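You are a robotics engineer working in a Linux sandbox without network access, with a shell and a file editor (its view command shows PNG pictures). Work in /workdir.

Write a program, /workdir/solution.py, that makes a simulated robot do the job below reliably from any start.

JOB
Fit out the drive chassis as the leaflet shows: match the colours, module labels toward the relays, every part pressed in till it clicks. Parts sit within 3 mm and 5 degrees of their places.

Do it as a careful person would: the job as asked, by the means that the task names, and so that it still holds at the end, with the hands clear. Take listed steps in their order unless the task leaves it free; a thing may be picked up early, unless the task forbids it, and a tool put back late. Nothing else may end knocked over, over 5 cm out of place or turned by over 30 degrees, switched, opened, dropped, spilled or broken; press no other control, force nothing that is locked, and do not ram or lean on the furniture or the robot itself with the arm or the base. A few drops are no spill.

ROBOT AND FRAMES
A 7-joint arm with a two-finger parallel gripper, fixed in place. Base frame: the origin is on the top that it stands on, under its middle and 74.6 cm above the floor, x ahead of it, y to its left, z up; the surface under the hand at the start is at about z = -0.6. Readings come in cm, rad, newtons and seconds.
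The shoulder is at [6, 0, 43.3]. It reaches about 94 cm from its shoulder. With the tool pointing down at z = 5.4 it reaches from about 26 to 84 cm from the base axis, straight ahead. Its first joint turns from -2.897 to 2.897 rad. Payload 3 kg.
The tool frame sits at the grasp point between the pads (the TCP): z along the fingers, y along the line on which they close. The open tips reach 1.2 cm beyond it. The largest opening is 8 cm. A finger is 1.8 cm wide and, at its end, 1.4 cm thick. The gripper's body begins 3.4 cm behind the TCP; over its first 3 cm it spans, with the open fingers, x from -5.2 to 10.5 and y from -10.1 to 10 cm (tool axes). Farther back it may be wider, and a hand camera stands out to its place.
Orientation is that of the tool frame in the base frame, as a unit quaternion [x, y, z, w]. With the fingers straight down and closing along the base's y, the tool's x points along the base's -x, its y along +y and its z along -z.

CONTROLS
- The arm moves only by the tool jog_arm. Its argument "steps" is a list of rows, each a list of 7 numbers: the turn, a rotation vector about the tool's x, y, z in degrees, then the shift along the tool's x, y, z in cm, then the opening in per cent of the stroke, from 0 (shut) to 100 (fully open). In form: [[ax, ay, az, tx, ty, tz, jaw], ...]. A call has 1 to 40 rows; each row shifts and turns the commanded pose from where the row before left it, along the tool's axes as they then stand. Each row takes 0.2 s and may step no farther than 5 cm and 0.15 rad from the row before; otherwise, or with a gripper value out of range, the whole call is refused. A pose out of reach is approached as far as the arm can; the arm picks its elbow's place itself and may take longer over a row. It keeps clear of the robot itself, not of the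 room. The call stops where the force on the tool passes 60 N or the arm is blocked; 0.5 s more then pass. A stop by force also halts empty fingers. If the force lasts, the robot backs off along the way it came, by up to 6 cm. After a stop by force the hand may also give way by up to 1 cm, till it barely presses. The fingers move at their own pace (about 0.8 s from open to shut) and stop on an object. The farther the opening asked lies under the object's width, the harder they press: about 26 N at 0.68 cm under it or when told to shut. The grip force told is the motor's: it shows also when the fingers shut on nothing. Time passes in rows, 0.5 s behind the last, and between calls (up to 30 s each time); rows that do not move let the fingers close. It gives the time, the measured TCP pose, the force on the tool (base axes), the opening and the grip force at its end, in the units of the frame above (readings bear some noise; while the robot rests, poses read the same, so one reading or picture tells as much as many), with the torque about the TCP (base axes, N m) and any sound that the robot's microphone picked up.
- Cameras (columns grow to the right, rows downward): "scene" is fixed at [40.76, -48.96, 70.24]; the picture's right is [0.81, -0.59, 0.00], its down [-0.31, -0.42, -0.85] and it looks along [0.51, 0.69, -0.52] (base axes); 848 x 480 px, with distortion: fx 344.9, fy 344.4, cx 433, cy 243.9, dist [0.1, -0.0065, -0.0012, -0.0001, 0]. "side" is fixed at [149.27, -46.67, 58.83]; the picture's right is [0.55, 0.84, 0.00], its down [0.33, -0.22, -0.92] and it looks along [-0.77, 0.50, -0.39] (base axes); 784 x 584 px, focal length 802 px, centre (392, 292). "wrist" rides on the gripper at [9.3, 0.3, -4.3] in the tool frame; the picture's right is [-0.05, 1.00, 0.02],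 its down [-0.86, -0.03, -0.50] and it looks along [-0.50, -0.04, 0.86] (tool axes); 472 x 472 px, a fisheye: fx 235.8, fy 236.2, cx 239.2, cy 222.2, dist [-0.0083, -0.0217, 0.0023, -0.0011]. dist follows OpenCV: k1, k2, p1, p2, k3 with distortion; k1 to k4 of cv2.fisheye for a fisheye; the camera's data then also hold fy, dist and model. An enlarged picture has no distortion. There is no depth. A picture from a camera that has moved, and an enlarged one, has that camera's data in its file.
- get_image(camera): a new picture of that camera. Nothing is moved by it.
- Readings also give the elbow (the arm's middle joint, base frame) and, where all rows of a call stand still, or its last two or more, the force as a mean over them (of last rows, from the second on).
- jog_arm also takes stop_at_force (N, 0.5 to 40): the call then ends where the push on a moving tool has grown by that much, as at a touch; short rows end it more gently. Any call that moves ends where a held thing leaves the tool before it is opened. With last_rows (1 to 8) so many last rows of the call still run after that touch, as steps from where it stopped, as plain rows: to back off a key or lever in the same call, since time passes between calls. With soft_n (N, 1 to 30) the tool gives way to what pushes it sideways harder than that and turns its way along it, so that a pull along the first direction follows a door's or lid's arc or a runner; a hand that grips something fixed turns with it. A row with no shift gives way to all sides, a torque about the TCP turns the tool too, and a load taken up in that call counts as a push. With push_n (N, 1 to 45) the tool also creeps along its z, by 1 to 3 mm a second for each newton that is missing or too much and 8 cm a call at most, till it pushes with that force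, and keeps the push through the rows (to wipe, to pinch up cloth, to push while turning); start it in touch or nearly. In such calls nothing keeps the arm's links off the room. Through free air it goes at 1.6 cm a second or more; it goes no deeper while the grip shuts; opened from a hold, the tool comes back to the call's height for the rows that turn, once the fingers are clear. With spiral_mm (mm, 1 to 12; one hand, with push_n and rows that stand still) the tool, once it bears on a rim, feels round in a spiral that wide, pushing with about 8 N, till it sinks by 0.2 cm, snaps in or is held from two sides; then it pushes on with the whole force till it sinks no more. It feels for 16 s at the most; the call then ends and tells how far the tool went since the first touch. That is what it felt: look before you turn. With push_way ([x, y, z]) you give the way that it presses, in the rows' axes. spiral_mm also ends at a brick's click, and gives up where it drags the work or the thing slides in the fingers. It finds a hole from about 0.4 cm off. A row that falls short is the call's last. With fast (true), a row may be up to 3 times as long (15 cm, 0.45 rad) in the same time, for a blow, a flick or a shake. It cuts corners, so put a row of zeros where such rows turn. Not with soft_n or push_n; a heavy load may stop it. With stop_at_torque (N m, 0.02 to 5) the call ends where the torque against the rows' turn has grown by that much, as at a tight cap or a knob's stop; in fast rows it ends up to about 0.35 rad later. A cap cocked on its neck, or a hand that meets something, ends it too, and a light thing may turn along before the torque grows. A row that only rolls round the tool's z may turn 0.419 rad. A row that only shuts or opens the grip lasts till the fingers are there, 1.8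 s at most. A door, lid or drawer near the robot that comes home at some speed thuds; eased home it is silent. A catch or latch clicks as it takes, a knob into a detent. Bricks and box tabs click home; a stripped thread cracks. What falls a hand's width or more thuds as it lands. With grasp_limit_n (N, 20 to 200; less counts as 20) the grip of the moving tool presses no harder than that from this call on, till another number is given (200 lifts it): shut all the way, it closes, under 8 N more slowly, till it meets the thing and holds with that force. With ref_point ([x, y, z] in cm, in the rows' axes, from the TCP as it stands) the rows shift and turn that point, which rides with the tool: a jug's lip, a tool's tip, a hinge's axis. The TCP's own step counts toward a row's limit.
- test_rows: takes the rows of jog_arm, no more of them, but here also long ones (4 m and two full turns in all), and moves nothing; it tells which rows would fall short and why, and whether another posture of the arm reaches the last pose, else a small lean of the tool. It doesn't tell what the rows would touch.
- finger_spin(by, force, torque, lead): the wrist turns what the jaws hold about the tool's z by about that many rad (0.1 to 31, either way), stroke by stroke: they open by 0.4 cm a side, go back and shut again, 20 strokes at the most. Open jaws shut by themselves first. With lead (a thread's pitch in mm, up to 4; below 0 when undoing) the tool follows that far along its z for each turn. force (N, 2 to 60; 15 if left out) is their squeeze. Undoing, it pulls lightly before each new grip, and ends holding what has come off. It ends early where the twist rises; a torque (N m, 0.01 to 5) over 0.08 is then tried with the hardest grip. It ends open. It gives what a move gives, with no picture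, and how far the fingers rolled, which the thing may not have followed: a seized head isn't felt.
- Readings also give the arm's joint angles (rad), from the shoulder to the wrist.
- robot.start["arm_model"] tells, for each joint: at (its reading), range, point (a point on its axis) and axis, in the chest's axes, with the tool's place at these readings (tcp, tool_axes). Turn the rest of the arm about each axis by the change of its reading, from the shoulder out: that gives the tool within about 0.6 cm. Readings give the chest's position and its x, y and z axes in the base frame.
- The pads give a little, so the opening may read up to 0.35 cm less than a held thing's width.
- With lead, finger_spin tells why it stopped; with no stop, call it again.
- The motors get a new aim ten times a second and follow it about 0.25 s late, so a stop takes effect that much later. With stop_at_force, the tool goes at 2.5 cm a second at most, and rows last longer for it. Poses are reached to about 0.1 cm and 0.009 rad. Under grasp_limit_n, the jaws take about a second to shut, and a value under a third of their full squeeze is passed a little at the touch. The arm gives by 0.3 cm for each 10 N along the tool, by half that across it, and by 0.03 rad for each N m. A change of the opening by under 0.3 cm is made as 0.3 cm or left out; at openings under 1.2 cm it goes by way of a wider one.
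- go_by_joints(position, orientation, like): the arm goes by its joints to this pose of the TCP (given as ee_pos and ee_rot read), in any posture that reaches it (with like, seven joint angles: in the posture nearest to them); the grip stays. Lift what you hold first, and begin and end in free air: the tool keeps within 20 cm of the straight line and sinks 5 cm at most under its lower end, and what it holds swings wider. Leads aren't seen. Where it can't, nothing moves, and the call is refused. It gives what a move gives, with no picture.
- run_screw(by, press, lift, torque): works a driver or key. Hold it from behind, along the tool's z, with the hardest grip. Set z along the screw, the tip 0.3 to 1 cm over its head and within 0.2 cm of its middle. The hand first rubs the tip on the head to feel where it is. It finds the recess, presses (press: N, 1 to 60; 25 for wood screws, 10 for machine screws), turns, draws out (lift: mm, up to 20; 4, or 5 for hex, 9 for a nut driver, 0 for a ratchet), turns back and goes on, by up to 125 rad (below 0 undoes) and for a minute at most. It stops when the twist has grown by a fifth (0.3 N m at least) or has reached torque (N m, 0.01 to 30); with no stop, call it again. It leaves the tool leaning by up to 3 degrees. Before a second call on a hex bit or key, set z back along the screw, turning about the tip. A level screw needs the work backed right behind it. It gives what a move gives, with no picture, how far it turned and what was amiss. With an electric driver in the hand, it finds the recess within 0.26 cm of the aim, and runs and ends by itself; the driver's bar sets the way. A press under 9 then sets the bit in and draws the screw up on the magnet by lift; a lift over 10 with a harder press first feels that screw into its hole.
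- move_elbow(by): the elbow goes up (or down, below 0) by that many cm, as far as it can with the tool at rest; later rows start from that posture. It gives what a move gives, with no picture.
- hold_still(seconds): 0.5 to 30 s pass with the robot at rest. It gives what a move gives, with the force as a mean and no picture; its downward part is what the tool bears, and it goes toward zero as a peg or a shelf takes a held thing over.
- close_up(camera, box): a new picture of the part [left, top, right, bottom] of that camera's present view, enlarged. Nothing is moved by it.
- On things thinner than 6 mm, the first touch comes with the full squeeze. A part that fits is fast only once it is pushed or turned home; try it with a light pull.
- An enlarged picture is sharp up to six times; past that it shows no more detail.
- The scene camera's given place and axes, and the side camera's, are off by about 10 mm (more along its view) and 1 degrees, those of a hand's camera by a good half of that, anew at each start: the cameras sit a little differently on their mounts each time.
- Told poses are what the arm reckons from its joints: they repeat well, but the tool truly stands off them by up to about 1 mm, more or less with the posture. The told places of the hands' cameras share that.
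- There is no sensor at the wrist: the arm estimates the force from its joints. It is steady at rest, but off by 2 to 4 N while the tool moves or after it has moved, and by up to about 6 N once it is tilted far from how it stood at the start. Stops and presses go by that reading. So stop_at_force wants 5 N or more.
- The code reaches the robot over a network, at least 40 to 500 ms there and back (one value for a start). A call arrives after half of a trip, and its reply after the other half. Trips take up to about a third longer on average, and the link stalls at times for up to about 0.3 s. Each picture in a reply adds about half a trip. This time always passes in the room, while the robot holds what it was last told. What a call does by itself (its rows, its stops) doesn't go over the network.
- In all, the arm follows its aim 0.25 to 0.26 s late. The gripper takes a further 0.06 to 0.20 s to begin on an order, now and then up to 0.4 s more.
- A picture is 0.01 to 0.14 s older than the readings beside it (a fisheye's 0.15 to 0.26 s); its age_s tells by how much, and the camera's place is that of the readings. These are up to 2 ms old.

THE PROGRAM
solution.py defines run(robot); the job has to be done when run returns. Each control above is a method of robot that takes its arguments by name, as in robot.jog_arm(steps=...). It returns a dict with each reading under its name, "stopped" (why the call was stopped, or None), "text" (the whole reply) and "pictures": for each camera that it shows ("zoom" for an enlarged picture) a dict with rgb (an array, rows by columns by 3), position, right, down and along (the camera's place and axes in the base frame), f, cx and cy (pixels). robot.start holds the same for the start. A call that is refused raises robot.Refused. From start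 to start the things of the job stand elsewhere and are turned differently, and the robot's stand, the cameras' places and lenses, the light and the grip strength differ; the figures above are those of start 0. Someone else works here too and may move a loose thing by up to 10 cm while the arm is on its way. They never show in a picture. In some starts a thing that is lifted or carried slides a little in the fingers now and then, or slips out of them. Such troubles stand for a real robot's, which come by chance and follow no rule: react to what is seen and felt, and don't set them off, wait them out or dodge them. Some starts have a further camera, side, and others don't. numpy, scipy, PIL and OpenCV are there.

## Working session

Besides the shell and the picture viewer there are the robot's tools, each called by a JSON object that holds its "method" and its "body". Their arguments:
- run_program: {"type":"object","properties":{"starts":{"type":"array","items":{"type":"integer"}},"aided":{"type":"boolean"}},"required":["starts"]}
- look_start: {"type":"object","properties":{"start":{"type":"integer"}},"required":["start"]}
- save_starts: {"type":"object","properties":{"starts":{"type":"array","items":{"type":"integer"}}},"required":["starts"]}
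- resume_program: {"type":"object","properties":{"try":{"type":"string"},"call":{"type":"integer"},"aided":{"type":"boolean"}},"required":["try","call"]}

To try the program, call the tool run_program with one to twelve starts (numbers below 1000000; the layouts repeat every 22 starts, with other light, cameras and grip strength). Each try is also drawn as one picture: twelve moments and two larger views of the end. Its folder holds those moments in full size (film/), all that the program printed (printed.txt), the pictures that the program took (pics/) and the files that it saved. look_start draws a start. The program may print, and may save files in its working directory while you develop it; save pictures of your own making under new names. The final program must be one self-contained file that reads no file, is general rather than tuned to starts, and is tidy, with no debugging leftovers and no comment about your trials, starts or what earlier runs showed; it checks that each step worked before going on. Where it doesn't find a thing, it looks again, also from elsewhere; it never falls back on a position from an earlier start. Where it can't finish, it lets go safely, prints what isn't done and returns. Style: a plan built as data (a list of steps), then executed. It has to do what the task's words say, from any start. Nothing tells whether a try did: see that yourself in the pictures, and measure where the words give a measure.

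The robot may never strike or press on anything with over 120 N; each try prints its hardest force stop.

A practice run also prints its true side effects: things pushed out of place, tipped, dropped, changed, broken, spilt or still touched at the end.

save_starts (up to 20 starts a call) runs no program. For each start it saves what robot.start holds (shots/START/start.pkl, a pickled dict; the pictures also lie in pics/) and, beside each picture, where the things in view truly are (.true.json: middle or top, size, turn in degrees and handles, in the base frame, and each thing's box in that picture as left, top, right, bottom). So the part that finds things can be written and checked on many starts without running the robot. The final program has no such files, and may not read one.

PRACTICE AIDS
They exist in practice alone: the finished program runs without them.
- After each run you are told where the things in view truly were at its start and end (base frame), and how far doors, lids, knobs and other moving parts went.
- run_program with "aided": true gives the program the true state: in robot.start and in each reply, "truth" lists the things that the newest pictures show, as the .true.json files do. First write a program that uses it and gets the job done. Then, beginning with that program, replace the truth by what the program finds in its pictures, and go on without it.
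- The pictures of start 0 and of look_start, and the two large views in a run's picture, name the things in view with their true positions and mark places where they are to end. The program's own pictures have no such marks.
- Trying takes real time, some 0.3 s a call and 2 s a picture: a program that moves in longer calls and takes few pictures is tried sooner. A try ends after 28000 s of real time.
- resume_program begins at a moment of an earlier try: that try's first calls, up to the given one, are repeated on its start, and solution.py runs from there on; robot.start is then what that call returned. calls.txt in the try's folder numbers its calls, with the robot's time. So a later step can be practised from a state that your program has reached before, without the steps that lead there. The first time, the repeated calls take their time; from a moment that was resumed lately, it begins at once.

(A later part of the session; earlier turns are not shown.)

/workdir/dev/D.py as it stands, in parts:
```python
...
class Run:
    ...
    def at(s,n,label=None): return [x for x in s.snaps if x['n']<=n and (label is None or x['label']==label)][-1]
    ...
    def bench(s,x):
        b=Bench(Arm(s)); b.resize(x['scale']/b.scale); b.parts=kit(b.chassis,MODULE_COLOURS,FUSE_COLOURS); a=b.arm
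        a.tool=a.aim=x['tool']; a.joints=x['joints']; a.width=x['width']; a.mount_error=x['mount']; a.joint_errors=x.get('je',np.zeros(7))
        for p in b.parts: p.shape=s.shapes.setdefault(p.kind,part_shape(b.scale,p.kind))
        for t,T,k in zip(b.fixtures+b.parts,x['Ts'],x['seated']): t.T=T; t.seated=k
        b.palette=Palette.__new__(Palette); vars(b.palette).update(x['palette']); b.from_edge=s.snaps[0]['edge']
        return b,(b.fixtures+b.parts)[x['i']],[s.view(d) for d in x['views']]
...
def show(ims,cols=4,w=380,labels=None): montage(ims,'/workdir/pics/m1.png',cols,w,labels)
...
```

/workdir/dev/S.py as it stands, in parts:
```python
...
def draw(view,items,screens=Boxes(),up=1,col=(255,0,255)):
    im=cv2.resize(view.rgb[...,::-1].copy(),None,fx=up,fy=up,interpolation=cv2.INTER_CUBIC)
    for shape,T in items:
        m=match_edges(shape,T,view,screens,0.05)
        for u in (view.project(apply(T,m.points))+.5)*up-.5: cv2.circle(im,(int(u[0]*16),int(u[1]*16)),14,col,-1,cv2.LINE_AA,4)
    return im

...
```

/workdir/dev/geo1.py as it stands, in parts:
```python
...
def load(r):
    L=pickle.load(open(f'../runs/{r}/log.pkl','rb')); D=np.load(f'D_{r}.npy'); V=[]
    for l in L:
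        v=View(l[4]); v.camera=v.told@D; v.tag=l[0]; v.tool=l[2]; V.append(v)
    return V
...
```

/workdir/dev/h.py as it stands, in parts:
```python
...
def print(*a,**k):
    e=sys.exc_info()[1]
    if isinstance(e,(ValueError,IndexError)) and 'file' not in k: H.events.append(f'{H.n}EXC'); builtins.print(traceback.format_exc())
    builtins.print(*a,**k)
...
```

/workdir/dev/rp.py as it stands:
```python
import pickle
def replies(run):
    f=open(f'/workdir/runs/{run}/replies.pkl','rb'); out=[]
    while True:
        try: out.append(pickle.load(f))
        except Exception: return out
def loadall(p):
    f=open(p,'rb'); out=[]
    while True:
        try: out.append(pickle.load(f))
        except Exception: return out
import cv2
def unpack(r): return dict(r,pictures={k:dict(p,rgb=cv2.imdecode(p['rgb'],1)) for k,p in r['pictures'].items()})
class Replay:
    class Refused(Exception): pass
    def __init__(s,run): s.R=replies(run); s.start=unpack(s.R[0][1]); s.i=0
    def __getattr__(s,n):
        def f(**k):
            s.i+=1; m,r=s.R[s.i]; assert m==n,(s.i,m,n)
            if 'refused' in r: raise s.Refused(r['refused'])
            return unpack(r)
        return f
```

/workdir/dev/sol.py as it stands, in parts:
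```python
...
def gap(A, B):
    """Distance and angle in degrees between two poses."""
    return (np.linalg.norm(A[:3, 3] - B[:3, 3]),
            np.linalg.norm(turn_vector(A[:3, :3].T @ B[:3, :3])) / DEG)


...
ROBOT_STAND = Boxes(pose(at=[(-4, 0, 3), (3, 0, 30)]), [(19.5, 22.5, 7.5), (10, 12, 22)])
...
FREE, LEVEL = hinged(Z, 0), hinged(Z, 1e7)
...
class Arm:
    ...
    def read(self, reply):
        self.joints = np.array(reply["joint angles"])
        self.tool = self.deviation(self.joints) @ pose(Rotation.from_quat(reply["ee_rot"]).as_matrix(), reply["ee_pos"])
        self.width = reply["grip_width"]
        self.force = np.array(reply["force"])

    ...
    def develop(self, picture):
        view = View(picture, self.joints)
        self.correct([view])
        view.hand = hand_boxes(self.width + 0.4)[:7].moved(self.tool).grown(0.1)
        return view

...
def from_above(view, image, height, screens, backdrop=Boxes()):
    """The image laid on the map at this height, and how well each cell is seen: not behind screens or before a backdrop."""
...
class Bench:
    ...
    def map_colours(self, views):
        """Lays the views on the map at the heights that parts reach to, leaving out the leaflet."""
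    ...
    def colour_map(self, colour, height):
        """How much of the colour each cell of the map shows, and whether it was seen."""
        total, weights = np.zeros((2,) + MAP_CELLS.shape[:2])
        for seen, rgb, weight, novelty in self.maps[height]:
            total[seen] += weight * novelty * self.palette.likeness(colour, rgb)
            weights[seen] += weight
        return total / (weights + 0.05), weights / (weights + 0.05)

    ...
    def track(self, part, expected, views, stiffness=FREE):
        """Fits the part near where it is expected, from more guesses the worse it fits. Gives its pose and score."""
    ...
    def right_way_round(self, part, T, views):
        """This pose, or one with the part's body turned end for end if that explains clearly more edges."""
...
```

```bash
cd /workdir/dev && export OMP_NUM_THREADS=1 OPENBLAS_NUM_THREADS=1; grep "INSPECT \(white plug\|relay K\)" ../runs/023_start189/log.txt | sed 's/  */ /g; s/INSPECT//' | cut -c1-100 | head -24;  W=130 ./lg 023_start189 2830 3140 '\. (go_|hol|jog)|refit|^red|sight|measure'; W=130 ./lg 023_start186 1125 1200 '\. (hol|jog)|refit|^rel|sight' | grep -v "go_.* w 0"; cat > t23.py <<'E'
from D import *
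ims=[]
r=Run('023_start187')
for n in (1417,1419,1475,1526):
    x=r.at(n,'sight'); b,p,views=r.bench(x)
    T,sc=b.track(p,x['T'],views,LEVEL); T2=b.right_way_round(p,T,views)
    print(n,sc,gap(T,x['T']),gap(T2,x['T']))
    ims+=[draw(v,[(p.shape,T)]) for v in views[-1:]]
r=Run('023_start186'); x=r.at(1194,'inspect'); b,p,views=r.bench(x); T=r.at(1194,'plan')['T']
ims+=[draw(v,[(p.shape,T)]) for v in views[:2]]
show(ims,3,400)
E
python3 t23.py
```

```text
[145]  relay K1 [ 39. -24. 0.28] 0.1 None
[154]  relay K1 [ 45. -32. 2.18] 0.92 [ 46.23 -30.38 2.05] up[0. 0.03 1. ]
[160]  relay K2 [ 39. -24. 0.28] 0.15 None
[172]  relay K2 [ 91. -35.5 2.18] 0.17 None
[182]  relay K2 [ 91. -41.5 2.18] 0.14 None
[189]  relay K2 [52. 24. 2.18] 0.97 [52.92 23.96 2.45] up[-0.01 -0.01 1. ]
[202]  relay K3 [ 39. -24. 0.28] 0.3 None
[214]  relay K3 [ 91. -35.5 2.18] 0.17 None
[224]  relay K3 [ 91. -41.5 2.18] 0.17 None
[230]  relay K3 [ 91. -47.5 2.18] 0.12 None
[247]  white plug [ 91. -35.5 2.18] 0.4 None
[253]  white plug [ 91. -48.5 2.18] 0.16 None
[263]  white plug [40. 41. 2.18] 0.64 None
[273]  white plug [ 91. -53. 2.18] 0.48 None
[705]  white plug [ 91. -27.5 2.18] 0.21 None
[713]  white plug [ 38.5 -23.5 2.18] 0.19 None
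[721]  white plug [ 34.5 -27. 0.28] 0.0 None
[728]  white plug [ 91. -31. 2.18] 0.16 None
[737]  white plug [52. 41.5 0.28] 0.66 None
[769]  white plug [ 57. -33. 2.18] 0.24 None
[775]  white plug [ 58. -33.5 0.28] 0.14 None
[781]  white plug [ 67.5 -29. 2.18] 0.2 None
[792]  white plug [50.5 41.5 0.28] 0.67 None
[798]  white plug [ 90.5 -34. 0.28] 0.0 None
[2840] let go at [61.58 28. 11.57] up[-0. -0. 1.] in holder [ 16.08 -11.11 9.23] click False
[2855] INSPECT red fuse [61.58 28. 2.19] 0.92 [62.78 27.52 1.7 ] up[0.99 0.03 0.11]
[2855] PLAN red fuse y-38/+44 o1.6 w2.97>slot:10 tcp[1.09 0. 1.37] to[60.45 29.85 1.76] 3279
[2871] let go at [60.69 27.27 11.06] up[0.77 0.03 0.64] in holder [ 15.78 -10. 8.72] click False
[2886] INSPECT red fuse [60.69 27.27 2.17] 0.13 None
[2935] INSPECT red fuse [64.5 20.5 0.28] 0.94 [65.08 20.29 0.85] up[ 0.52 -0.51 0.68]
[2935] PLAN red fuse y+30/+37 o1.6 w2.97>slot:10 tcp[0.88 0. 1.4 ] to[60.48 35.79 1.76] 3360
[2946] SETBACK the fingers met something
[2964] INSPECT red fuse [65.11 20.29 0.88] 0.91 [65.09 20.27 0.89] up[ 0.51 -0.51 0.69]
[2964] PLAN red fuse y-30/-37 o1.6 w2.97>slot:10 tcp[0.71 0. 1.4 ] to[60.46 29.86 1.75] 3390
[2973] SETBACK the fingers met something
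[2991] INSPECT red fuse [65.08 20.29 0.86] 0.91 [65.09 20.26 0.9 ] up[ 0.52 -0.53 0.66]
[2991] DRAG red fuse 6.1 ('[64.42 20.26 4.15] up[ 0. 0. -1.]', array([ 2.95, -0.52, 0. ]))
[3021] INSPECT red fuse [67.84 19.81 1.01] 0.97 [68.94 19.96 -0.32] up[1. 0.01 0.06]
[3021] PLAN red fuse y+3/+3 o1.6 w2.97>lie:18 tcp[1.17 0. 0.62] to[ 55.5 -30.5 1.66] 3449
[3029] SETBACK the fingers met something
[3047] INSPECT red fuse [68.94 19.96 -0.32] 0.88 [68.94 19.95 -0.25] up[1. 0.01 0.08]
[3047] PLAN red fuse y-3/-3 o1.6 w2.97>lie:18 tcp[1.17 0. 0.62] to[ 55.5 -30.5 1.66] 3478
[3056] SETBACK the fingers met something
[3076] INSPECT red fuse [68.91 19.98 -0.32] 0.98 [68.93 19.95 -0.33] up[1. 0.01 0.08]
[3076] PLAN red fuse y-19/-19 o1.6 w2.97>lie:20 tcp[1.16 0. 1.08] to[ 55.5 -30.5 1.66] 3509
[3085] SETBACK the fingers met something
[3103] INSPECT red fuse [68.94 19.98 -0.34] 0.97 [68.93 19.95 -0.34] up[1. 0.01 0.08]
[3103] PLAN red fuse y+26/+26 o1.6 w2.97>lie:20 tcp[1.33 0. 0.46] to[ 55.5 -30.5 1.66] 3536
[3115] SETBACK the fingers met something
[3138] INSPECT red fuse [68.92 19.98 -0.29] 0.97 [68.95 19.95 -0.28] up[1. 0. 0.08]
[3138] DRAG red fuse 4.6 ('[68.95 19.95 1.36] up[ 0. 0. -1.]', array([ 7.39, -1.3 , 0. ]))
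[1125] . go_ 0 [51. 39.94 11.47] F [-0. -3. -0.] w 3.78 0 
[1135] . go_ 0 [57.38 28.99 14.52] F [-3. -0. -0.] w 2.02 23 
[1136] SETBACK the held thing left the tool; the commanded pose is now the measured one
[1138] let go at [60.93 17.21 12.17] up[0.01 0. 1. ] in holder [12.13 -0.06 8.48] click True
[1144] INSPECT relay K2 [60.93 17.21 2.53] 0.26 None
[1194] INSPECT relay K2 [58. 9.5 2.85] 0.96 [58.27 9.1 2.8 ] up[-0. 1. -0.02]
[1194] DRAG relay K2 16.0 None
[1194] PLAN relay K2 NONE 1504
[1194] DRAG relay K2 inf None
[1194] SETBACK there is no way to take it
1417 0.824123839559012 (np.float64(0.3731345546068476), np.float64(0.09917208381554163)) (np.float64(0.3731345546068476), np.float64(0.09917208381554163))
1419 0.8168945519053799 (np.float64(0.05870955908887404), np.float64(0.15767325963683235)) (np.float64(0.09256770892362304), np.float64(178.86317327480148))
1475 0.9218958545529168 (np.float64(0.07112394044468737), np.float64(2.285424658616283)) (np.float64(0.06323889943270519), np.float64(179.5054953193702))
1526 0.9494602646457903 (np.float64(0.02552398186725206), np.float64(0.16431314713808584)) (np.float64(0.01863780959015241), np.float64(178.97477781500268))
```

View /workdir/pics/m1.png

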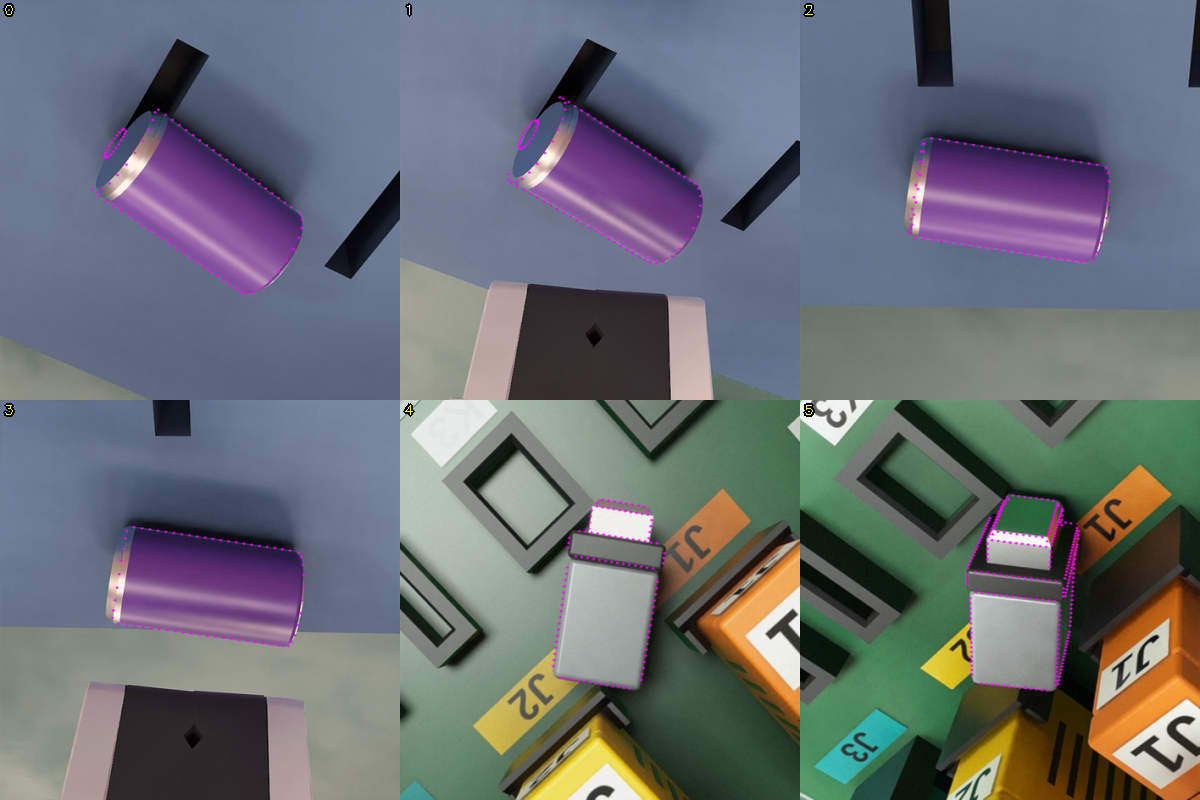

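```bash
cd /workdir/dev && export OMP_NUM_THREADS=1 OPENBLAS_NUM_THREADS=1; cat > ov.py <<'E'
from D import *
def first(nm,count=130):
    f=open(f'/workdir/runs/{nm}/replies.pkl','rb'); g=open(f'/workdir/runs/{nm}/snaps.pkl','rb')
    r=Run.__new__(Run); r.R=[pickle.load(f) for _ in range(count)]; r.snaps=[pickle.load(g)]; r.start=unpack(r.R[0][1]); r.shapes={}
    b,p,_=r.bench(dict(r.snaps[0],views=[])); a=b.arm
    for n,(k,rep) in enumerate(r.R):
        if 'ee_pos' in rep: a.read(rep)
        if n and rep.get('pictures') and len(b.overview)<24: b.overview.append(a.develop(list(unpack(rep)['pictures'].values())[0]))
    for p in b.parts: p.T=None
    return r,b
if __name__=='__main__':
    r,b=first(sys.argv[1]); b.map_colours(b.overview); print(b.palette.white,b.palette.tints['mat'],b.palette.tints['tray'])
    tot=0;w=0
    for v in b.overview:
        l,k=from_above(v,v.rgb,b.table+1.3,ROBOT_STAND); k=k**2; tot=tot+l*k[...,None]; w=w+k
    g=lambda m:np.dstack([(255*np.clip(m,0,1)).astype(np.uint8)]*3)
    show([(tot/(w[...,None]+1e-3)).astype(np.uint8)[...,::-1],g(b.colour_map('white',1.3)[0]),g(b.colour_map('mat',1.3)[0]*.7+.3*(b.from_edge>0))]+[b.overview[i].rgb[...,::-1] for i in (4,5,16)],3,480)
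E
python3 ov.py 023_start189
```

```text
[277.5  253.75 233.75] [np.complex64(-0.19933105+0.10706463j)] [np.complex64(-0.35747004-0.231997j)]
```

View /workdir/pics/m1.png

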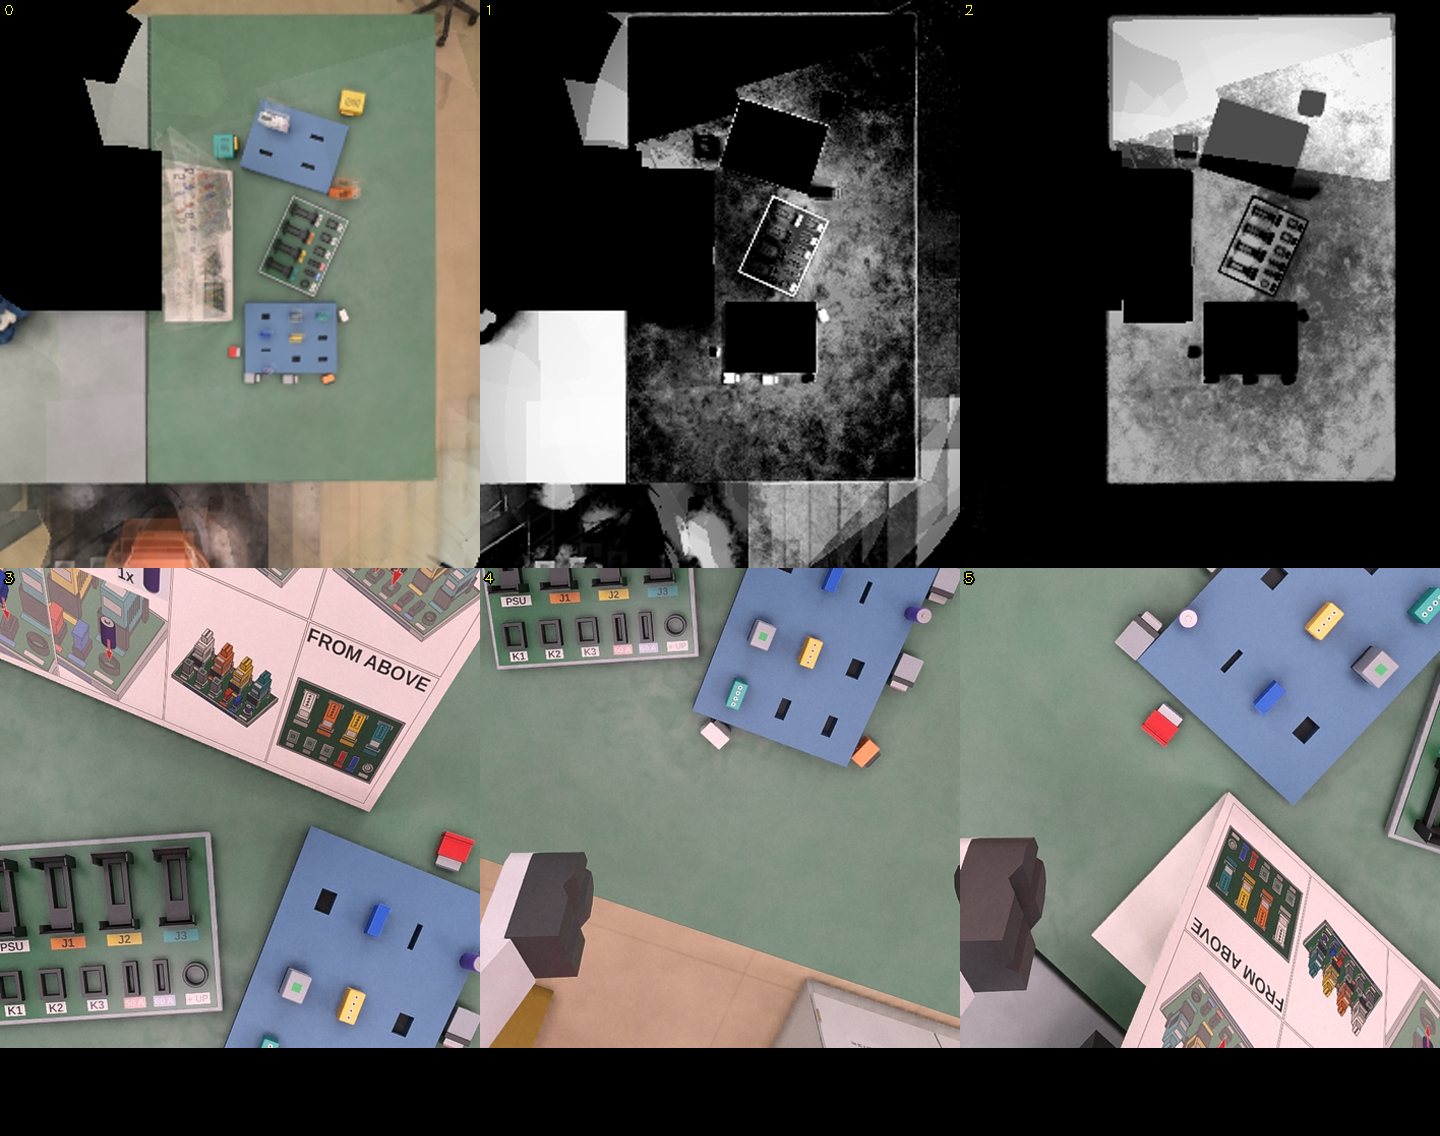

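```bash
cd /workdir/dev; wc -l src/*.py
```

```text
   240 src/10_geometry.py
   126 src/20_shapes.py
   149 src/30_view.py
   295 src/40_arm.py
   174 src/50_fixtures.py
   131 src/60_parts.py
   385 src/70_scene.py
   372 src/80_planning.py
   306 src/85_handling.py
   103 src/90_job.py
  2281 total
```

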